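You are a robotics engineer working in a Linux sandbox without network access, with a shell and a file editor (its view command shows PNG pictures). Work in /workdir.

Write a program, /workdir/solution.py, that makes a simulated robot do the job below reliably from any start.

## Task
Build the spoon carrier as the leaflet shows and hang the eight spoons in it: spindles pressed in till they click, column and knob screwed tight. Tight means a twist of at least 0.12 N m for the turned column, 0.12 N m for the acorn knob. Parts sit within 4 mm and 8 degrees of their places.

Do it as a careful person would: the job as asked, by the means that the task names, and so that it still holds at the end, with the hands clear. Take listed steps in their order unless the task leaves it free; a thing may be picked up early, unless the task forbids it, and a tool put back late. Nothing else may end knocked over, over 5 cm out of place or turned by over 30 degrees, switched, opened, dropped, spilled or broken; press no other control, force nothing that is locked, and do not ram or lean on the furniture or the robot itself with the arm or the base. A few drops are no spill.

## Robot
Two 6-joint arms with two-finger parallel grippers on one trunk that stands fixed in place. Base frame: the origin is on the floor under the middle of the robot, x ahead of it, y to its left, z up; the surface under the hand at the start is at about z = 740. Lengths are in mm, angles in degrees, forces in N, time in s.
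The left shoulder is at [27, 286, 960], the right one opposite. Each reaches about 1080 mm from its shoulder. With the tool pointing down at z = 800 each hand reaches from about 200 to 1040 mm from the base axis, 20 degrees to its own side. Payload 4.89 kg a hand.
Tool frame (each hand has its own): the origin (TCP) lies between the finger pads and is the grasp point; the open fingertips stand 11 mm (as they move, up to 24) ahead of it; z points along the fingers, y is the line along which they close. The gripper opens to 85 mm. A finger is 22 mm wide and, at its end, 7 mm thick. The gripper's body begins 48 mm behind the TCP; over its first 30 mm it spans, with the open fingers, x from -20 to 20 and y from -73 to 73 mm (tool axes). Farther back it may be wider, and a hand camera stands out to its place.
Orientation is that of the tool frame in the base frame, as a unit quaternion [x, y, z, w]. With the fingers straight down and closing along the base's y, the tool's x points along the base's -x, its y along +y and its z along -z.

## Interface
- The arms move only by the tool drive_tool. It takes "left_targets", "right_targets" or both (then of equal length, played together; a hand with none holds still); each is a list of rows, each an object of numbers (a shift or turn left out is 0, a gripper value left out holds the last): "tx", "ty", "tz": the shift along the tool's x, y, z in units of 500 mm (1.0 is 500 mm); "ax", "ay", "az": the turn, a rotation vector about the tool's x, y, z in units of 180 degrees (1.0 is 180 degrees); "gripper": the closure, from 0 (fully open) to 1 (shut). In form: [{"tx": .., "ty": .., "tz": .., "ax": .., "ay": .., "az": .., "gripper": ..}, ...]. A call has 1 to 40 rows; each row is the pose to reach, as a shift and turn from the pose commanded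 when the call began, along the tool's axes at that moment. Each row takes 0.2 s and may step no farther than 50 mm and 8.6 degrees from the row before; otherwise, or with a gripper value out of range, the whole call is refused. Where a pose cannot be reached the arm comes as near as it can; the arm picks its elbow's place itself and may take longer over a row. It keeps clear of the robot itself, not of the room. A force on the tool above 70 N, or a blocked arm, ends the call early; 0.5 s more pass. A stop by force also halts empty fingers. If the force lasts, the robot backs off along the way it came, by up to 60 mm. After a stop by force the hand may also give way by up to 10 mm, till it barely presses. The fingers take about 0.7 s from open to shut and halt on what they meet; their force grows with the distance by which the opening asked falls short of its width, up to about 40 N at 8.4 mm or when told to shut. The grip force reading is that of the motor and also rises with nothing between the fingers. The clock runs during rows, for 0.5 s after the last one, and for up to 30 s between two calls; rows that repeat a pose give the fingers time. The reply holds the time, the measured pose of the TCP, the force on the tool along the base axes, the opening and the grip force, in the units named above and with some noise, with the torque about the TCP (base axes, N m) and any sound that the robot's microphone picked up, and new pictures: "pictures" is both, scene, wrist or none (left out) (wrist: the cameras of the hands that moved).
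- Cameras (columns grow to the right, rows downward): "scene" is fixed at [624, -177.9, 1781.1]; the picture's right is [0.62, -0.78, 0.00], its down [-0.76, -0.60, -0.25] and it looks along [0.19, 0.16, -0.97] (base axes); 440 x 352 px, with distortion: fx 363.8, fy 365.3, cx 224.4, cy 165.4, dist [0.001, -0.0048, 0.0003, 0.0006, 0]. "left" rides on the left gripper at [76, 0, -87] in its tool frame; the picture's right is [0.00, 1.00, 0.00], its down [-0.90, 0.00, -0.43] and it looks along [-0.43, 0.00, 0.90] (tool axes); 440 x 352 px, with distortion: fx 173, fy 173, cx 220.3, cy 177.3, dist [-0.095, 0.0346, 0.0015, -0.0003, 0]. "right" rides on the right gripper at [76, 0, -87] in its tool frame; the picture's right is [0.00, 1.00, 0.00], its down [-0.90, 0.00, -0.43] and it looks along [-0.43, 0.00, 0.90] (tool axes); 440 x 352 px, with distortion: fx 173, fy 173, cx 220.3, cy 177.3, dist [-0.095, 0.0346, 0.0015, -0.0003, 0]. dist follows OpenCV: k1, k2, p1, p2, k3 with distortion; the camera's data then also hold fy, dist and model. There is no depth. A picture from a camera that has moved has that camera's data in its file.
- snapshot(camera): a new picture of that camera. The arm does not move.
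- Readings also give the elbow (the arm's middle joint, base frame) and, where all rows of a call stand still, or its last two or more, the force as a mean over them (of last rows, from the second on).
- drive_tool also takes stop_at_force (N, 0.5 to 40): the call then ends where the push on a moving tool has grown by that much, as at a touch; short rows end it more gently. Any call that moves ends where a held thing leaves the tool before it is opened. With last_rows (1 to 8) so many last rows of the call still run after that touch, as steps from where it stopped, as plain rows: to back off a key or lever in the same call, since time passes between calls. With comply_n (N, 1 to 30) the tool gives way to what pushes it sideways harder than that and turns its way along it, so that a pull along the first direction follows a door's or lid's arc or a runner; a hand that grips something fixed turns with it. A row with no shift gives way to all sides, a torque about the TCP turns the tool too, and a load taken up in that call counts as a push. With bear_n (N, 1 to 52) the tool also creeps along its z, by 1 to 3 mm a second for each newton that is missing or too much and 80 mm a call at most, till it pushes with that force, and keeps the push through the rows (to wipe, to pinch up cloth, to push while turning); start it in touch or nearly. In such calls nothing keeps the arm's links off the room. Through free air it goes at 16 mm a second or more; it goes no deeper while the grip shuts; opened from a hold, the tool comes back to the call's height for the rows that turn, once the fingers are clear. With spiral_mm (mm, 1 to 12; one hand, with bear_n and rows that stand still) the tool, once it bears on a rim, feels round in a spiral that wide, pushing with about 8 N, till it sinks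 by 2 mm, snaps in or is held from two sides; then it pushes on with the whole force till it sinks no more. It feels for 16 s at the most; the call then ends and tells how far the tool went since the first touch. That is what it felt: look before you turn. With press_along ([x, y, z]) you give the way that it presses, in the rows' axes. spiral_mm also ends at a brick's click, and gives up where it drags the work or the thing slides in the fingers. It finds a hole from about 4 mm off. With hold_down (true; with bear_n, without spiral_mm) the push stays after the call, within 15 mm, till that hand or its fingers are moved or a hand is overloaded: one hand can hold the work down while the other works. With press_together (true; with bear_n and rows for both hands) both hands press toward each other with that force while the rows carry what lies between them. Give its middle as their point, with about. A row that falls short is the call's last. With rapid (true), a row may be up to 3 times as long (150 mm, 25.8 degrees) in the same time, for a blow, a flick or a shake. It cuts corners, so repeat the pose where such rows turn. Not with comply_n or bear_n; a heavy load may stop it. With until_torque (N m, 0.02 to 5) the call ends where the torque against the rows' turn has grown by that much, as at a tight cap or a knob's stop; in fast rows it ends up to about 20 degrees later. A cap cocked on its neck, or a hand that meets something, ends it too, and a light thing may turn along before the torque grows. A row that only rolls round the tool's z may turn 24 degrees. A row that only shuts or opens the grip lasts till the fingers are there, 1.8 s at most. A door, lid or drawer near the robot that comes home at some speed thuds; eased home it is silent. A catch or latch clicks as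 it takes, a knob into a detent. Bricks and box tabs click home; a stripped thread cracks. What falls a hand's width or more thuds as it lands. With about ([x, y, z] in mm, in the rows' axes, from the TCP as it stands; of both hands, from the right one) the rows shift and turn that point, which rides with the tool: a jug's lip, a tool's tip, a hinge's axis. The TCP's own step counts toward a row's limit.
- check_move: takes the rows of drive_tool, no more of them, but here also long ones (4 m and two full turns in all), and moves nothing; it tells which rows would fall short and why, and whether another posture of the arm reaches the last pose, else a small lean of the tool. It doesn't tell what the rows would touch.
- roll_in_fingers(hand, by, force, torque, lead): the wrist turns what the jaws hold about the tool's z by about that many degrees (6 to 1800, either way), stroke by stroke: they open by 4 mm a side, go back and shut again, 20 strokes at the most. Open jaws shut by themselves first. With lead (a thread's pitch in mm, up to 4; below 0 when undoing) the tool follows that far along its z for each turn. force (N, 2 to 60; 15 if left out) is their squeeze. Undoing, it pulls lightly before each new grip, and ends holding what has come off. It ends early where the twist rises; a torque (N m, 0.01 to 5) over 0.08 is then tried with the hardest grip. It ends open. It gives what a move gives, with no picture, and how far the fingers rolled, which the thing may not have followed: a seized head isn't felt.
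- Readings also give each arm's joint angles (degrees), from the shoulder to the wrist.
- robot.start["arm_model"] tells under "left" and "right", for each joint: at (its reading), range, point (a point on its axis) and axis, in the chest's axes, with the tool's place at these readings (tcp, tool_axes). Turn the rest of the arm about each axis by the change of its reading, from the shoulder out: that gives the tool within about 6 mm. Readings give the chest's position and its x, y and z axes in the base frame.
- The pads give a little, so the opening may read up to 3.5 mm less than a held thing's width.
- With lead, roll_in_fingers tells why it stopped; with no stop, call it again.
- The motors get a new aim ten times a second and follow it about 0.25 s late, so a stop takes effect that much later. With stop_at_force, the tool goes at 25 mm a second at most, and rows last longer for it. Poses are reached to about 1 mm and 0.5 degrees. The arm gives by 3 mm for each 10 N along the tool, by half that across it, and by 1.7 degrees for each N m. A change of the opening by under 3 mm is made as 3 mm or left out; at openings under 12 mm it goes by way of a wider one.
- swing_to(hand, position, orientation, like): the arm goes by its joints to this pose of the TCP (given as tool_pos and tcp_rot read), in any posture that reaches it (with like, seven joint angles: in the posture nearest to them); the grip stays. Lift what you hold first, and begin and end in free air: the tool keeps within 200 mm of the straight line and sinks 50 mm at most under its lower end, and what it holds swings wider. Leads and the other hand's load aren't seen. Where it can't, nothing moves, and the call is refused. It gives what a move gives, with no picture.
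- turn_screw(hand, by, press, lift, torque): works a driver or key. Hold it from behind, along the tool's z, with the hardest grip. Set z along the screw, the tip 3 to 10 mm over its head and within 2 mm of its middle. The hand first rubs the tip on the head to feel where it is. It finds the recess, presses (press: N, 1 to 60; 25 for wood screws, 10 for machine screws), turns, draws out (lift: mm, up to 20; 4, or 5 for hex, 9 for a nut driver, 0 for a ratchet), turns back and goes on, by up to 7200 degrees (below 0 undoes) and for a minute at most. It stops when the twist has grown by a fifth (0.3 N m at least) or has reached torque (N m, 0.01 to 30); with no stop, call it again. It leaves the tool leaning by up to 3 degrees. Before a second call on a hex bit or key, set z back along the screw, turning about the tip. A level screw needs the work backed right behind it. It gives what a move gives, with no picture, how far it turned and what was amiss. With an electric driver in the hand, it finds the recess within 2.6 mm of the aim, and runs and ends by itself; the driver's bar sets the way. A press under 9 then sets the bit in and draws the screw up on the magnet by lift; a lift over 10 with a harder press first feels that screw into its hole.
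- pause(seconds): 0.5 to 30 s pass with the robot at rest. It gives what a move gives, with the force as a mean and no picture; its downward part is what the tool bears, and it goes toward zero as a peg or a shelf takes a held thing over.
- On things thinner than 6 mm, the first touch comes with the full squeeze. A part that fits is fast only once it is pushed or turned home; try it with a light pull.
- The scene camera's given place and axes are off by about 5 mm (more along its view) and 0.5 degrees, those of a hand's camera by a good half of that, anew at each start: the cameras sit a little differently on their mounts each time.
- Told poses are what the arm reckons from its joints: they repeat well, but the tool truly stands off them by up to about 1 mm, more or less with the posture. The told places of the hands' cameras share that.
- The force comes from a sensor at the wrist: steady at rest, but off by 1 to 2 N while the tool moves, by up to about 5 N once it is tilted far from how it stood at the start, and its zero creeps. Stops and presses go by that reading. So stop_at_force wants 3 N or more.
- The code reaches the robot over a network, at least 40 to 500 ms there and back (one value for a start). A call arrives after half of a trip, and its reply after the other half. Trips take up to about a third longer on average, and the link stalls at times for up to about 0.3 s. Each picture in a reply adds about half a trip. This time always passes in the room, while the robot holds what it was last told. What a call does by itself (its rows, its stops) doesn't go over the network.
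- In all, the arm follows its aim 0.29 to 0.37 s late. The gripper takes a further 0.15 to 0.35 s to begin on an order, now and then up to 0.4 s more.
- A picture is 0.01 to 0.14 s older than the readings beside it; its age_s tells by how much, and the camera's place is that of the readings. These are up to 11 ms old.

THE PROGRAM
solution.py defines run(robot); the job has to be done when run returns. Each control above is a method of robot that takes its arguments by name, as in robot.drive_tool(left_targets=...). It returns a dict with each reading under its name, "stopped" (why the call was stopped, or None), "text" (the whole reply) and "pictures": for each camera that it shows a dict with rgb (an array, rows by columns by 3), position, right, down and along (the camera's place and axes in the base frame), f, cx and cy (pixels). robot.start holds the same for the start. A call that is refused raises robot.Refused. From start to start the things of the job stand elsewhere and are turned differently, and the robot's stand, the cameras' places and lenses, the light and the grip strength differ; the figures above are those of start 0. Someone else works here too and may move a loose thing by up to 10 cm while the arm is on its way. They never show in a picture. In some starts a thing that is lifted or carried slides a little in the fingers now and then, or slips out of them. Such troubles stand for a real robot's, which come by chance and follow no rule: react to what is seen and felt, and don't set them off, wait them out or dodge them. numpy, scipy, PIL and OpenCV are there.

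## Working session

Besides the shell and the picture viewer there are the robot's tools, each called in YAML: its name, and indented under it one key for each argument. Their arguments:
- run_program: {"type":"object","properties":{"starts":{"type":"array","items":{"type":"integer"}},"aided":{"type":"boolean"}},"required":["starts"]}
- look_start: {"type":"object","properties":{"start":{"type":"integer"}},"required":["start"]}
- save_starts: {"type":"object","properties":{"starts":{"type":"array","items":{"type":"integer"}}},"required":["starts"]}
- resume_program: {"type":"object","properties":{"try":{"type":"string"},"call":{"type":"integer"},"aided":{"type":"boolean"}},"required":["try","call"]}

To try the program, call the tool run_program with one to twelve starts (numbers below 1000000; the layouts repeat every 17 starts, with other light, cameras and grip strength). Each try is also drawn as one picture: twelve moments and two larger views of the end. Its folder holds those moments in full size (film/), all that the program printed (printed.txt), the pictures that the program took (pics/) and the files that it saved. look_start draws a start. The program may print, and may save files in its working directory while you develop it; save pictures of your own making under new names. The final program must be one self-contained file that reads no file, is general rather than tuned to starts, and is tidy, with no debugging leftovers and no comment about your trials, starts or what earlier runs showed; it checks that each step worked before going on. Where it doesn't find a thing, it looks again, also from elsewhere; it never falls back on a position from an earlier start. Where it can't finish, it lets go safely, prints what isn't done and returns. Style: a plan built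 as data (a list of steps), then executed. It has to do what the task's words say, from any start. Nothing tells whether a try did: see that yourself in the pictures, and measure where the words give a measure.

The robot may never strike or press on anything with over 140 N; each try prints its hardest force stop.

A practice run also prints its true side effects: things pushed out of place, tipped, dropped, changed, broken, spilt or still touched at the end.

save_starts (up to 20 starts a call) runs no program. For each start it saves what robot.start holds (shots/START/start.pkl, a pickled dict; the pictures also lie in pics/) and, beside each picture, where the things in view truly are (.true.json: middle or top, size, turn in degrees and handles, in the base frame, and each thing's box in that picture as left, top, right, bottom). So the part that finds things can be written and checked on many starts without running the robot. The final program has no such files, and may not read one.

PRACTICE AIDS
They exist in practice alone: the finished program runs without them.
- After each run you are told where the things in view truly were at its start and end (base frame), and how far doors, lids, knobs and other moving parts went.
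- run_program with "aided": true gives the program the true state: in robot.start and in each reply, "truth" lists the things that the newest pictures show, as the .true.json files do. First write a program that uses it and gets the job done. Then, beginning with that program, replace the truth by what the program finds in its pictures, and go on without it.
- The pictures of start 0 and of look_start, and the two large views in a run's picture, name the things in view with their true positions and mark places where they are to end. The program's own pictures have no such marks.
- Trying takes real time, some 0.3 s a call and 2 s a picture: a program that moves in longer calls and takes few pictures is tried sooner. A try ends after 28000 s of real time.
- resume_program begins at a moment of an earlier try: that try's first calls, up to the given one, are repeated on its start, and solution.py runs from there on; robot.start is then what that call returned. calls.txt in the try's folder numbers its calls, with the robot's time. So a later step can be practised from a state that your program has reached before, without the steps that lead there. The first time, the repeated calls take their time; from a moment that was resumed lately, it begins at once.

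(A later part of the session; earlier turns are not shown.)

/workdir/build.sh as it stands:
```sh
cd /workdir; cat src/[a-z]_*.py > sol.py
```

```bash
cd /workdir; export OMP_NUM_THREADS=1; for d in runs/063_start51{33,35,37,43,46}; do echo $d; grep -h "^PICK spoon\|SETTLE" $d/log.txt | awk '/PICK spoon/{p=1; printf "\n g%s ", $5} p&&/SETTLE/{printf "%s%s ", $2, ($2=="False"? $NF:"")}' | tr -d '\n'; echo; done; grep -h -B14 "knob didn't get tight" runs/063_*/log.txt | cut -c1-200 | grep -v look
```

```text
runs/063_start5133
 g0 True  g0 True  g4 True  g0 True  g0 True  g3 True  g2 True  g3 True 
runs/063_start5135
 g0 True  g2 True  g4 True  g0 True  g2 True  g3 True  g2 True  g3 True 
runs/063_start5137
 g0 True  g2 False84.4] True  g4 True  g0 True  g0 False84.3] False84.1] False84.2] False83.7] True  g3 True  g2 True  g3 True 
runs/063_start5143
 g0 True  g4 True  g3 True  g4 True  g2 True  g3 True  g4 True  g2 True 
runs/063_start5146
 g0 True  g0 True  g3 True  g0 True  g0 True  g3 False88.3] False88.2] False88.4] True  g0 True  g3 True 
CONFIRM slotted wheel [0.67] moved [0.1 0.  0. ] 0.2deg err [-0.8  2.1  0.5] tilt 0/0 dyaw -0.4
  375 938s r drive 2  [ 689.   -14.  1018.2] lean0 F [0.5 0.9 0.1] Tz0.01 gap 42.8
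  376 941s r drive 11 {'stop_at_force': 7} [689.  -14.1 978.7] lean0 F [ 0.3  0.7 -0.2] Tz0.01 gap 42.8
  377 944s r drive 1  [689.3 -14.8 978.8] lean0 F [ 1.7 -1.9 -0.1] Tz0.02 gap 26.8
  378 997s r roll_  {'by': 720.0, 'lead': 1.25, 'torque': 0.14, 'force': 25} [690.1 -15.2 976.4] lean0 F [ 0.5  0.4 -0.3] Tz0.00 gap 40.8 rolled 720.0
  379 1051s r roll_  {'by': 720.0, 'lead': 1.25, 'torque': 0.14, 'force': 25} [689.7 -15.8 974.6] lean1 F [ 0.1  0.3 -0.9] Tz-0.02 gap 40.8 rolled 720.0
  380 1105s r roll_  {'by': 720.0, 'lead': 1.25, 'torque': 0.14, 'force': 25} [689.4 -16.  972.2] lean1 F [ 0.6  0.4 -0.6] Tz-0.01 gap 40.8 rolled 720.0
  381 1118s r roll_  {'by': 234.0, 'lead': 1.25, 'torque': 0.14, 'force': 25} [689.4 -16.  972.2] lean1 F [ 0.5  0.  -0.8] Tz-0.01 gap 40.8 STOP the twist at the wrist rose to the torque asked for rol
  382 1120s r drive 1  [689.4 -16.1 972.3] lean1 F [ 0.3 -0.3 -0.8] Tz-0.01 gap 26.8
  383 1126s r drive 21 {'until_torque': 0.21} [689.1 -16.1 971.1] lean2 F [2.  1.1 4.1] Tz0.12 gap 26.0
  384 1127s r drive 2  [689.2 -16.1 971.1] lean2 F [ 0.9  0.4 -0.5] Tz0.04 gap 26.0
TWIST False
  385 1129s r drive 1  [688.9 -16.3 971. ] lean1 F [ 0.5  0.3 -0.8] Tz-0.01 gap 43.2
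  386 1131s r drive 4  [ 688.1  -17.  1016.5] lean1 F [ 0.3  0.3 -0.6] Tz-0.02 gap 43.2
TROUBLE the knob didn't get tight < _run_module_as_main _run_code <module> run attempt screw_on
--
CONFIRM slotted wheel [0.62] moved [-0.   1.2  0. ] 0.1deg err [0.8 2.6 0.5] tilt 0/0 dyaw -0.4
  420 1084s l drive 2  [ 694.    27.5 1017.8] lean0 F [ 0.  -0.1 -0.3] Tz0.01 gap 42.7
  421 1087s l drive 11 {'stop_at_force': 7} [694.1  27.6 979. ] lean0 F [ 0.  -0.1 -0.3] Tz0.01 gap 42.7
  422 1090s l drive 1  [693.5  26.8 979.2] lean0 F [-1.2 -2.1 -0.3] Tz0.02 gap 26.9
  423 1144s l roll_  {'by': 720.0, 'lead': 1.25, 'torque': 0.14, 'force': 25} [692.7  26.5 977. ] lean1 F [-0.2 -0.1 -0.7] Tz0.01 gap 40.8 rolled 720.0
  424 1200s l roll_  {'by': 720.0, 'lead': 1.25, 'torque': 0.14, 'force': 25} [692.3  26.2 974. ] lean2 F [ 0.4  0.  -0.6] Tz0.02 gap 40.8 rolled 720.0
  425 1264s l roll_  {'by': 720.0, 'lead': 1.25, 'torque': 0.14, 'force': 25} [692.6  26.1 971.7] lean2 F [ 0.1  0.4 -0.8] Tz0.02 gap 40.8 STOP the twist at the wrist rose to the torque asked for roll
  426 1266s l drive 1  [692.6  26.1 971.8] lean2 F [-0.1  0.4 -0.7] Tz0.01 gap 26.9
  427 1272s l drive 21 {'until_torque': 0.21} [692.8  26.8 970.7] lean1 F [ 1.  -1.   5.4] Tz0.05 gap 26.4
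  428 1274s l drive 2  [692.9  26.7 970.8] lean1 F [ 0.8 -0.3  0. ] Tz0.03 gap 26.4
TWIST False
  429 1275s l drive 1  [692.9  26.6 970.8] lean1 F [ 0.4  0.2 -0.3] Tz0.01 gap 43.2
  430 1277s l drive 4  [ 691.5   25.6 1015.6] lean1 F [ 0.4  0.  -1.4] Tz-0.01 gap 43.2
TROUBLE the knob didn't get tight < _run_module_as_main _run_code <module> run attempt screw_on
```

run_program:
  starts: [5150,5151,5153,5155,5156,5158]
  aided: true

```text
start 5150: the program ran to its end; ended at 1566 s after 591 calls; force stops 0; side effects: none; picture: runs/067_start5150/film.png
truly, at the start (base frame, mm): round foot middle [715.0, -196.0, 766.0], turned -84.0 degrees; slotted wheel middle [706.0, 359.0, 751.0], turned -103.0 degrees; small wheel middle [680.0, 125.0, 751.0], turned 21.0 degrees; boxwood spoon middle [828.0, -233.0, 829.0], turned -90.0 degrees; boxwood spoon middle [828.0, -289.0, 829.0], turned -90.0 degrees; boxwood spoon middle [828.0, -345.0, 829.0], turned -90.0 degrees; boxwood spoon middle [828.0, -401.0, 829.0], turned -90.0 degrees; boxwood spoon middle [884.0, -233.0, 829.0], turned -90.0 degrees; boxwood spoon middle [884.0, -289.0, 829.0], turned -90.0 degrees; boxwood spoon middle [884.0, -345.0, 829.0], turned -90.0 degrees; boxwood spoon middle [884.0, -401.0, 829.0], turned -90.0 degrees; turned column middle [855.0, 353.0, 771.0], turned 129.0 degrees; acorn knob middle [871.0, -120.0, 753.0], turned -69.0 degrees; turned spindle middle [888.0, 301.0, 781.0], turned -81.0 degrees; turned spindle middle [894.0, 264.0, 781.0], turned -81.0 degrees; turned spindle middle [900.0, 226.0, 781.0], turned -81.0 degrees
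truly, at the end (base frame, mm): round foot middle [693.0, -15.0, 766.0], turned -86.0 degrees; slotted wheel middle [693.0, -16.0, 865.0], turned -41.0 degrees; small wheel middle [692.0, -15.0, 927.0], turned 4.0 degrees; boxwood spoon middle [828.0, -233.0, 829.0], turned -90.0 degrees; boxwood spoon middle [746.0, -63.0, 843.0], turned 49.0 degrees; boxwood spoon middle [828.0, -344.0, 829.0], turned -90.0 degrees; boxwood spoon middle [828.0, -400.0, 829.0], turned -90.0 degrees; boxwood spoon middle [739.0, 36.0, 843.0], turned 139.0 degrees; boxwood spoon middle [763.0, -11.0, 843.0], turned 93.0 degrees; boxwood spoon middle [884.0, -345.0, 829.0], turned -90.0 degrees; boxwood spoon middle [884.0, -401.0, 829.0], turned -90.0 degrees; turned column middle [693.0, -15.0, 865.0], turned 50.0 degrees; acorn knob middle [693.0, -15.0, 958.0], turned 92.0 degrees; turned spindle middle [706.0, 23.0, 890.0], turned -147.0 degrees; turned spindle middle [680.0, -55.0, 890.0], turned -12.0 degrees; turned spindle middle [711.0, -53.0, 890.0], turned -147.0 degrees
spindles z/tilt 890/0 890/0 890/0
stopped before hang spoon 4

start 5151: the program ran to its end; ended at 2054 s after 863 calls; force stops 0; side effects: sc spindle3 on the floor; picture: runs/067_start5151/film.png
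truly, at the start (base frame, mm): round foot middle [889.0, -42.0, 766.0], turned -79.0 degrees; slotted wheel middle [749.0, 339.0, 751.0], turned -71.0 degrees; small wheel middle [715.0, 21.0, 751.0], turned -55.0 degrees; boxwood spoon middle [831.0, -181.0, 829.0], turned -101.0 degrees; boxwood spoon middle [820.0, -236.0, 829.0], turned -101.0 degrees; boxwood spoon middle [809.0, -291.0, 829.0], turned -101.0 degrees; boxwood spoon middle [798.0, -346.0, 829.0], turned -101.0 degrees; boxwood spoon middle [885.0, -192.0, 829.0], turned -101.0 degrees; boxwood spoon middle [875.0, -247.0, 829.0], turned -101.0 degrees; boxwood spoon middle [864.0, -302.0, 829.0], turned -101.0 degrees; boxwood spoon middle [853.0, -357.0, 829.0], turned -101.0 degrees; turned column middle [987.0, 207.0, 755.0], turned 155.0 degrees; acorn knob middle [976.0, -257.0, 753.0], turned -86.0 degrees; turned spindle middle [913.0, 300.0, 781.0], turned -98.0 degrees; turned spindle middle [907.0, 262.0, 781.0], turned -98.0 degrees; turned spindle middle [902.0, 224.0, 781.0], turned -98.0 degrees
truly, at the end (base frame, mm): round foot middle [693.0, -16.0, 766.0], turned -82.0 degrees; slotted wheel middle [693.0, -16.0, 865.0], turned -35.0 degrees; small wheel middle [692.0, -15.0, 927.0], turned -80.0 degrees; boxwood spoon middle [830.0, -181.0, 829.0], turned -101.0 degrees; boxwood spoon middle [820.0, -236.0, 829.0], turned -101.0 degrees; boxwood spoon middle [809.0, -291.0, 829.0], turned -101.0 degrees; boxwood spoon middle [763.0, -4.0, 843.0], turned 100.0 degrees; boxwood spoon middle [885.0, -192.0, 829.0], turned -101.0 degrees; boxwood spoon middle [875.0, -247.0, 829.0], turned -101.0 degrees; boxwood spoon middle [751.0, -57.0, 843.0], turned 55.0 degrees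; boxwood spoon middle [732.0, 41.0, 843.0], turned 145.0 degrees; turned column middle [693.0, -16.0, 865.0], turned 9.0 degrees; acorn knob middle [693.0, -16.0, 958.0], turned -174.0 degrees; turned spindle middle [727.0, 6.0, 890.0], turned -37.0 degrees; turned spindle middle [715.0, -50.0, 890.0], turned 131.0 degrees; turned spindle middle [684.0, -56.0, 890.0], turned -94.0 degrees
gave up a spindle
spindles z/tilt 890/0 890/0 890/0
stopped before hang spoon 4

start 5153: the program ran to its end; ended at 1695 s after 734 calls; force stops 0; side effects: none; picture: runs/067_start5153/film.png
truly, at the start (base frame, mm): round foot middle [712.0, -194.0, 766.0], turned -174.0 degrees; slotted wheel middle [718.0, 458.0, 751.0], turned -168.0 degrees; small wheel middle [860.0, 64.0, 751.0], turned -31.0 degrees; boxwood spoon middle [843.0, -113.0, 829.0], turned -71.0 degrees; boxwood spoon middle [861.0, -166.0, 829.0], turned -71.0 degrees; boxwood spoon middle [879.0, -219.0, 829.0], turned -71.0 degrees; boxwood spoon middle [897.0, -272.0, 829.0], turned -71.0 degrees; boxwood spoon middle [896.0, -95.0, 829.0], turned -71.0 degrees; boxwood spoon middle [914.0, -148.0, 829.0], turned -71.0 degrees; boxwood spoon middle [932.0, -201.0, 829.0], turned -71.0 degrees; boxwood spoon middle [950.0, -254.0, 829.0], turned -71.0 degrees; turned column middle [643.0, 275.0, 755.0], turned 71.0 degrees; acorn knob middle [737.0, 163.0, 753.0], turned 75.0 degrees; turned spindle middle [862.0, 377.0, 781.0], turned -93.0 degrees; turned spindle middle [860.0, 339.0, 781.0], turned -93.0 degrees; turned spindle middle [858.0, 301.0, 781.0], turned -93.0 degrees
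truly, at the end (base frame, mm): round foot middle [691.0, 33.0, 766.0], turned -155.0 degrees; slotted wheel middle [691.0, 33.0, 865.0], turned 89.0 degrees; small wheel middle [690.0, 33.0, 927.0], turned -46.0 degrees; boxwood spoon middle [743.0, 82.0, 843.0], turned 134.0 degrees; boxwood spoon middle [861.0, -166.0, 829.0], turned -71.0 degrees; boxwood spoon middle [879.0, -219.0, 829.0], turned -71.0 degrees; boxwood spoon middle [897.0, -272.0, 829.0], turned -71.0 degrees; boxwood spoon middle [762.0, 32.0, 843.0], turned 89.0 degrees; boxwood spoon middle [741.0, -18.0, 843.0], turned 44.0 degrees; boxwood spoon middle [932.0, -201.0, 829.0], turned -71.0 degrees; boxwood spoon middle [950.0, -254.0, 829.0], turned -71.0 degrees; turned column middle [691.0, 33.0, 865.0], turned 151.0 degrees; acorn knob middle [691.0, 33.0, 958.0], turned -169.0 degrees; turned spindle middle [653.0, 18.0, 890.0], turned -29.0 degrees; turned spindle middle [708.0, 70.0, 890.0], turned -135.0 degrees; turned spindle middle [730.0, 48.0, 890.0], turned 164.0 degrees
spindles z/tilt 890/0 890/0 890/0
stopped before hang spoon 4

start 5155: the program ran to its end; ended at 1418 s after 436 calls; force stops 0; side effects: sc column on the floor; picture: runs/067_start5155/film.png
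truly, at the start (base frame, mm): round foot middle [697.0, -8.0, 766.0], turned -163.0 degrees; slotted wheel middle [724.0, 386.0, 751.0], turned -108.0 degrees; small wheel middle [674.0, 215.0, 751.0], turned -1.0 degrees; boxwood spoon middle [881.0, 4.0, 829.0], turned -102.0 degrees; boxwood spoon middle [869.0, -51.0, 829.0], turned -102.0 degrees; boxwood spoon middle [857.0, -106.0, 829.0], turned -102.0 degrees; boxwood spoon middle [845.0, -160.0, 829.0], turned -102.0 degrees; boxwood spoon middle [936.0, -8.0, 829.0], turned -102.0 degrees; boxwood spoon middle [924.0, -63.0, 829.0], turned -102.0 degrees; boxwood spoon middle [912.0, -118.0, 829.0], turned -102.0 degrees; boxwood spoon middle [899.0, -172.0, 829.0], turned -102.0 degrees; turned column middle [775.0, 176.0, 755.0], turned 37.0 degrees; acorn knob middle [748.0, -257.0, 753.0], turned 16.0 degrees; turned spindle middle [919.0, 351.0, 781.0], turned -97.0 degrees; turned spindle middle [914.0, 313.0, 781.0], turned -97.0 degrees; turned spindle middle [909.0, 276.0, 781.0], turned -97.0 degrees
truly, at the end (base frame, mm): round foot middle [697.0, -8.0, 766.0], turned -163.0 degrees; slotted wheel middle [724.0, 386.0, 751.0], turned -108.0 degrees; small wheel middle [674.0, 215.0, 751.0], turned -1.0 degrees; boxwood spoon middle [881.0, 4.0, 829.0], turned -102.0 degrees; boxwood spoon middle [869.0, -51.0, 829.0], turned -102.0 degrees; boxwood spoon middle [857.0, -106.0, 829.0], turned -102.0 degrees; boxwood spoon middle [845.0, -160.0, 829.0], turned -102.0 degrees; boxwood spoon middle [936.0, -8.0, 829.0], turned -102.0 degrees; boxwood spoon middle [924.0, -63.0, 829.0], turned -102.0 degrees; boxwood spoon middle [912.0, -118.0, 829.0], turned -102.0 degrees; boxwood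 spoon middle [899.0, -172.0, 829.0], turned -102.0 degrees; turned column middle [562.0, -50.0, 15.0], turned -118.0 degrees; acorn knob middle [870.0, -275.0, 759.0], turned -159.0 degrees; turned spindle middle [919.0, 351.0, 781.0], turned -97.0 degrees; turned spindle middle [914.0, 313.0, 781.0], turned -97.0 degrees; turned spindle middle [909.0, 276.0, 781.0], turned -97.0 degrees
NOT DONE screw the column tight onto the foot

start 5156: the program ran to its end; ended at 1498 s after 584 calls; force stops 0; side effects: none; picture: runs/067_start5156/film.png
truly, at the start (base frame, mm): round foot middle [927.0, -17.0, 766.0], turned -26.0 degrees; slotted wheel middle [745.0, 382.0, 751.0], turned -99.0 degrees; small wheel middle [763.0, 3.0, 751.0], turned -169.0 degrees; boxwood spoon middle [742.0, -187.0, 829.0], turned -63.0 degrees; boxwood spoon middle [767.0, -237.0, 829.0], turned -63.0 degrees; boxwood spoon middle [792.0, -287.0, 829.0], turned -63.0 degrees; boxwood spoon middle [817.0, -337.0, 829.0], turned -63.0 degrees; boxwood spoon middle [792.0, -162.0, 829.0], turned -63.0 degrees; boxwood spoon middle [817.0, -212.0, 829.0], turned -63.0 degrees; boxwood spoon middle [842.0, -262.0, 829.0], turned -63.0 degrees; boxwood spoon middle [867.0, -312.0, 829.0], turned -63.0 degrees; turned column middle [912.0, 408.0, 755.0], turned 81.0 degrees; acorn knob middle [724.0, 228.0, 753.0], turned 84.0 degrees; turned spindle middle [873.0, 275.0, 781.0], turned -99.0 degrees; turned spindle middle [867.0, 238.0, 781.0], turned -99.0 degrees; turned spindle middle [861.0, 200.0, 781.0], turned -99.0 degrees
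truly, at the end (base frame, mm): round foot middle [690.0, 16.0, 766.0], turned -12.0 degrees; slotted wheel middle [691.0, 16.0, 865.0], turned -178.0 degrees; small wheel middle [690.0, 16.0, 927.0], turned -133.0 degrees; boxwood spoon middle [742.0, -187.0, 829.0], turned -63.0 degrees; boxwood spoon middle [744.0, -32.0, 844.0], turned 47.0 degrees; boxwood spoon middle [792.0, -287.0, 829.0], turned -63.0 degrees; boxwood spoon middle [817.0, -337.0, 829.0], turned -63.0 degrees; boxwood spoon middle [639.0, 65.0, 844.0], turned -133.0 degrees; boxwood spoon middle [762.0, 20.0, 843.0], turned 91.0 degrees; boxwood spoon middle [842.0, -262.0, 829.0], turned -63.0 degrees; boxwood spoon middle [867.0, -312.0, 829.0], turned -63.0 degrees; turned column middle [690.0, 16.0, 865.0], turned 115.0 degrees; acorn knob middle [690.0, 16.0, 958.0], turned 174.0 degrees; turned spindle middle [708.0, -21.0, 890.0], turned 120.0 degrees; turned spindle middle [677.0, -23.0, 890.0], turned -57.0 degrees; turned spindle middle [729.0, 2.0, 890.0], turned -166.0 degrees
spindles z/tilt 890/0 890/0 890/0
stopped before hang spoon 4

start 5158: the program ran to its end; ended at 1256 s after 464 calls; force stops 0; side effects: none; picture: runs/067_start5158/film.png
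truly, at the start (base frame, mm): round foot middle [848.0, 12.0, 766.0], turned -79.0 degrees; slotted wheel middle [722.0, 309.0, 751.0], turned 178.0 degrees; small wheel middle [698.0, -31.0, 751.0], turned -89.0 degrees; boxwood spoon middle [777.0, -203.0, 829.0], turned -75.0 degrees; boxwood spoon middle [791.0, -258.0, 829.0], turned -75.0 degrees; boxwood spoon middle [806.0, -312.0, 829.0], turned -75.0 degrees; boxwood spoon middle [820.0, -366.0, 829.0], turned -75.0 degrees; boxwood spoon middle [831.0, -189.0, 829.0], turned -75.0 degrees; boxwood spoon middle [846.0, -243.0, 829.0], turned -75.0 degrees; boxwood spoon middle [860.0, -297.0, 829.0], turned -75.0 degrees; boxwood spoon middle [874.0, -352.0, 829.0], turned -75.0 degrees; turned column middle [756.0, 137.0, 755.0], turned -3.0 degrees; acorn knob middle [884.0, -95.0, 753.0], turned 161.0 degrees; turned spindle middle [907.0, 296.0, 781.0], turned -97.0 degrees; turned spindle middle [902.0, 259.0, 781.0], turned -97.0 degrees; turned spindle middle [897.0, 221.0, 781.0], turned -97.0 degrees
truly, at the end (base frame, mm): round foot middle [691.0, -15.0, 766.0], turned -80.0 degrees; slotted wheel middle [691.0, -16.0, 865.0], turned -139.0 degrees; small wheel middle [691.0, -15.0, 927.0], turned -49.0 degrees; boxwood spoon middle [745.0, 31.0, 843.0], turned 131.0 degrees; boxwood spoon middle [791.0, -257.0, 829.0], turned -75.0 degrees; boxwood spoon middle [806.0, -312.0, 829.0], turned -75.0 degrees; boxwood spoon middle [820.0, -366.0, 829.0], turned -75.0 degrees; boxwood spoon middle [762.0, -20.0, 843.0], turned 86.0 degrees; boxwood spoon middle [737.0, -69.0, 843.0], turned 42.0 degrees; boxwood spoon middle [860.0, -297.0, 829.0], turned -75.0 degrees; boxwood spoon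 middle [874.0, -352.0, 829.0], turned -75.0 degrees; turned column middle [691.0, -15.0, 865.0], turned 155.0 degrees; acorn knob middle [691.0, -15.0, 958.0], turned 180.0 degrees; turned spindle middle [730.0, -2.0, 890.0], turned -49.0 degrees; turned spindle middle [705.0, -54.0, 890.0], turned 117.0 degrees; turned spindle middle [673.0, -52.0, 890.0], turned -106.0 degrees
spindles z/tilt 890/0 890/0 890/0
stopped before hang spoon 4
```

```bash
cd /workdir; for d in runs/067_*; do echo == $d; awk '/DEVDROP/{print; p=1; next} p&&/^(FIND|TROUBLE|DRAG|GIVEN)/{print "    " substr($0,1,110)} p&&/^(SETTLE True|STEP)/{p=0}' $d/log.txt | grep -v "slipped out" | awk '{c[$0]++; if (c[$0]<2) print}' | head -34; done
```

```text
== runs/067_start5150
DEVDROP slotted wheel above 62.0 gap then 10.9
    FIND slotted wheel 0.86 moved [ -0.3  -0.3 -61. ] 0.5deg err [0.3 0.1 1.1] tilt 0/0 dyaw 0.4
DEVDROP spindle above 23.0 gap then 5.9
    FIND slotted wheel 0.91 moved [0.5 0.1 0. ] 0.8deg err [0.8 0.1 1.1] tilt 0/0 dyaw 0.4
    FIND spindle 0.41 moved [  0.7  -0.3 115.1] 75.9deg err [-22.6  19.9  -0.4] tilt 0/0
DEVDROP small wheel above 28.0 gap then 0.0
    FIND small wheel 0.33 moved [ -0.5  -0.5 -28. ] 90.9deg err [ 1.  -0.8  0.3] tilt 1/0 dyaw 2.0
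DEVDROP knob above 28.0 gap then 3.9
    FIND knob 0.86 moved [ -1.9   1.  207.4] 75.0deg err [-0.3 -0.   0.5] tilt 1/0
DEVDROP spoon above 71.0 gap then 0.0
    FIND slotted wheel 0.75 moved [-1.4 -0.5  0. ] 0.4deg err [0.1 0.7 1.1] tilt 0/0 dyaw -0.1
    FIND spoon 0.64 moved [-1.9 -0.1 40.1] 0.7deg err [-1.8  0.3  1.4] tilt 0/0 yaw -176,0/93.0 xz 0.0
== runs/067_start5151
DEVDROP slotted wheel above 110.0 gap then 0.0
    FIND slotted wheel 0.75 moved [  0.   -0.2 -98. ] 0.7deg err [-1.1  1.   1.3] tilt 1/0 dyaw 0.3
DEVDROP spindle above 19.0 gap then 0.0
    FIND slotted wheel 0.9 moved [-0.6 -0.9  0. ] 18.5deg err [-0.3  1.   1.3] tilt 0/0 dyaw 0.3
    TROUBLE the spindle wasn't found < _run_code <module> run attempt recover find
    FIND spindle 0.34 moved [174.9 176.8 -11.5] 161.7deg err [ 158.7  188.8 -127. ] tilt 90/0
    FIND slotted wheel 0.84 moved [0.1 0.6 0. ] 0.1deg err [-0.2  1.6  1.3] tilt 0/0 dyaw 0.2
    FIND spindle 0.45 moved [-0.6 -1.1  0. ] 178.8deg err [ 158.1  187.8 -127. ] tilt 90/0
    FIND slotted wheel 0.86 moved [-0.2 -0.1  0. ] 0.0deg err [-0.4  1.5  1.3] tilt 0/0 dyaw 0.2
    FIND spindle 0.3 moved [12.3 84.1  0. ] 179.9deg err [ 170.4  271.9 -127. ] tilt 90/0
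    FIND slotted wheel 0.87 moved [-1.1 -0.9  0. ] 0.0deg err [-1.6  0.6  1.3] tilt 0/0 dyaw 0.2
    FIND spindle 0.28 moved [-12.8 -81.6   0. ] 1.5deg err [ 157.5  190.2 -127. ] tilt 90/0
    FIND slotted wheel 0.9 moved [0.9 0.6 0. ] 0.0deg err [-0.7  1.2  1.3] tilt 0/0 dyaw 0.2
    FIND spindle 0.28 moved [ 0.3 -1.9  0. ] 179.2deg err [ 157.9  188.3 -127. ] tilt 90/0
    GIVEN UP ON spindle
DEVDROP small wheel above 58.0 gap then 0.0
    FIND small wheel 0.34 moved [ -0.5   0.5 -37.8] 60.8deg err [-0.7 -1.5 -0.4] tilt 0/0 dyaw 15.2
DEVDROP knob above 28.0 gap then 0.0
    FIND knob 0.82 moved [  0.   -3.5 206.4] 74.4deg err [-0.4 -2.2 -0.5] tilt 0/0
DEVDROP spoon above 45.0 gap then 0.0
    FIND slotted wheel 0.77 moved [-1.7 -0.6  0. ] 0.2deg err [-1.8 -2.1  1.3] tilt 0/0 dyaw -0.2
    FIND spoon 0.53 moved [-2.1 -0.3 40.2] 0.5deg err [-4.7 -1.3  1.5] tilt 0/0 yaw -169,0/101.0 xz 0.0
== runs/067_start5153
DEVDROP column above 23.0 gap then 28.1
    FIND column 0.41 moved [-0.4  0.8 -3.6] 74.1deg err [ 1.1 -0.4 -1.1] tilt 0/0
DEVDROP slotted wheel above 109.0 gap then 0.0
    FIND slotted wheel 0.64 moved [ -0.9  -1.3 -98.2] 135.4deg err [ 1.2 -1.5  1.2] tilt 0/0 dyaw -0.4
DEVDROP spindle above 23.0 gap then 0.0
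    FIND slotted wheel 0.85 moved [-0.2  0.1  0. ] 0.2deg err [ 0.6 -1.2  1.2] tilt 0/0 dyaw 0.1
    FIND spindle 0.61 moved [ 8.6 36.  97.7] 171.2deg err [ 0.5 -1.   1.2] tilt 90/91
    FIND spindle 0.63 moved [0.5 0.6 0. ] 0.0deg err [ 1.  -0.4  1.2] tilt 90/91
    FIND spindle block 0.51 moved [ 2.  -0.4  0. ] 0.0deg kid err [46.  34.6  0.5] tilt 0/0
DEVDROP small wheel above 48.0 gap then 0.0
    FIND small wheel 0.7 moved [  0.9  -0.4 -38.6] 90.8deg err [ 2.  -0.8 -1.3] tilt 1/0 dyaw 0.9
DEVDROP knob above 29.0 gap then 0.0
    FIND knob 0.42 moved [ -2.6   1.  208.2] 11.0deg err [0.  2.1 1.3] tilt 1/0
DEVDROP spoon above 72.0 gap then 0.0
    FIND slotted wheel 0.65 moved [-2.  -0.7  0. ] 0.2deg err [-0.1 -0.1  1.2] tilt 0/0 dyaw -0.4
    FIND spoon 0.58 moved [-2.4 -1.4 40.2] 0.1deg err [-2.8 -0.7  1.5] tilt 0/0 yaw 179,0/89.0 xz 0.0
== runs/067_start5155
DEVDROP column above 28.0 gap then 28.8
    TROUBLE the column wasn't found < _run_code <module> run attempt recover find
    FIND column 0.21 moved [ 153.7  -41.1 -124.4] 133.5deg err [289.2   0.6 733.2] tilt 91/90
    FIND column 0.24 moved [0.9 2.6 0.1] 0.5deg err [290.2   3.2 733.4] tilt 91/90
    FIND column 0.21 moved [-10.  -40.2   3. ] 0.8deg err [280.2 -37.  736.4] tilt 91/90
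    FIND column 0.22 moved [ 4.1 16.9  0.2] 0.4deg err [284.3 -20.1 736.6] tilt 92/90
    FIND column 0.21 moved [ 0.6  2.2 -0.9] 1.4deg err [284.9 -17.9 735.6] tilt 90/90
== runs/067_start5156
DEVDROP column above 20.0 gap then 25.6
    FIND column 0.47 moved [12.  14.3 -3.3] 11.9deg err [ 2.6  0.3 -0.7] tilt 12/12
    FIND column 0.4 moved [-0.1 -1.  -0.4] 0.6deg err [ 2.5 -0.7 -1.1] tilt 12/12
    FIND foot 0.43 moved [0.1 0.3 0. ] 0.0deg err [1.9 0.4 0. ] tilt 0/0
DEVDROP slotted wheel above 51.0 gap then 10.8
    FIND slotted wheel 0.81 moved [  0.7  -0.5 -49.8] 133.4deg err [1.  0.2 1.9] tilt 0/0 dyaw -0.4
DEVDROP spindle above 19.0 gap then 12.0
    FIND slotted wheel 0.9 moved [ 0.1 -0.8  0. ] 0.2deg err [0.8 0.2 1.9] tilt 0/0 dyaw 0.3
    FIND spindle 0.38 moved [  0.1  -1.1 115.9] 74.9deg err [-53.9  53.2   0.4] tilt 0/0
DEVDROP small wheel above 35.0 gap then 0.0
    FIND small wheel 0.36 moved [ -0.2  -0.4 -35. ] 14.1deg err [0.4 0.5 0.4] tilt 1/0 dyaw 12.7
== runs/067_start5158
DEVDROP spindle above 29.0 gap then 0.0
    FIND slotted wheel 0.86 moved [ 0.2 -0.1  0. ] 0.5deg err [-1.4 -0.1  0.5] tilt 0/0 dyaw -0.3
    FIND spindle 0.4 moved [  0.1  -0.9 114.5] 75.5deg err [-23.1  21.9  -1. ] tilt 0/0
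DEVDROP small wheel above 34.0 gap then 0.0
    FIND small wheel 0.55 moved [ -0.5  -1.5 -33.1] 11.9deg err [-0.1 -1.   0.1] tilt 1/0 dyaw 11.4
DEVDROP knob above 29.0 gap then 0.0
    FIND knob 0.52 moved [  0.1   0.7 207.4] 26.2deg err [2.  0.8 0.5] tilt 1/0
```

```bash
cd /workdir; export OMP_NUM_THREADS=1; sh build.sh; cp sol.py solution.py; cp sol.py sol_final_c.py; python sigcheck.py | grep -v " top$"; awk 'length>120' sol.py; (python fake.py 0 1 2 4 6 7 8 9 | cut -c1-60) & (python fake.py 10 11 12 13 14 15 16 | cut -c1-60); wait; grep -c "" solution.py; grep -n "open(\|pickle\|truth" solution.py
```

```text
10 OK [692.   8.] 2189s 77pics cpu51 sma>:l0/0/0 foo>:l5/0/0
11 OK [692. -16.] 2190s 74pics cpu54 foo>:l4/0/0 kno>:l5/1/0
12 OK [692.  24.] 2176s 74pics cpu48 foo>:l0/0/0 kno>:l22/3/
13 OK [692.  56.] 2193s 76pics cpu59 foo>:l0/0/0 kno>:l13/1/
14 OK [684.  88.] 2212s 78pics cpu61 kno>:l8/0/0 foo>:l3/1/1
15 OK [692. -16.] 2171s 74pics cpu45 foo>:l0/0/0 kno>:r5/0/0
16 OK [692. -16.] 2180s 77pics cpu53 foo>:l0/0/0 kno>:l13/1/
0 OK [692. -16.] 2206s 77pics cpu52 sma>:l0/0/0 foo>:l4/0/0 
1 OK [692. -16.] 2172s 74pics cpu60 foo>:l4/0/0 kno>:r10/2/0
2 OK [692.  32.] 2123s 71pics cpu36 foo>:l0/0/0 kno>:l5/0/0 
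4 OK [696.  -8.] 2132s 70pics cpu42 kno>:r24/3/2 col:l4/0/0 
6 OK [692. -16.] 2210s 77pics cpu51 sma>:l0/0/0 foo>:l5/1/0 
7 OK [692. -16.] 2163s 74pics cpu41 sma>:l0/0/0 foo>:l0/0/0 
8 OK [692.  56.] 2237s 81pics cpu51 sma>:l0/0/0 foo>:l5/0/0 
9 OK [684.  88.] 2224s 79pics cpu56 col>:l4/0/0 foo>:l4/1/0 
1868
1810:def lower_and_open(cell):
```

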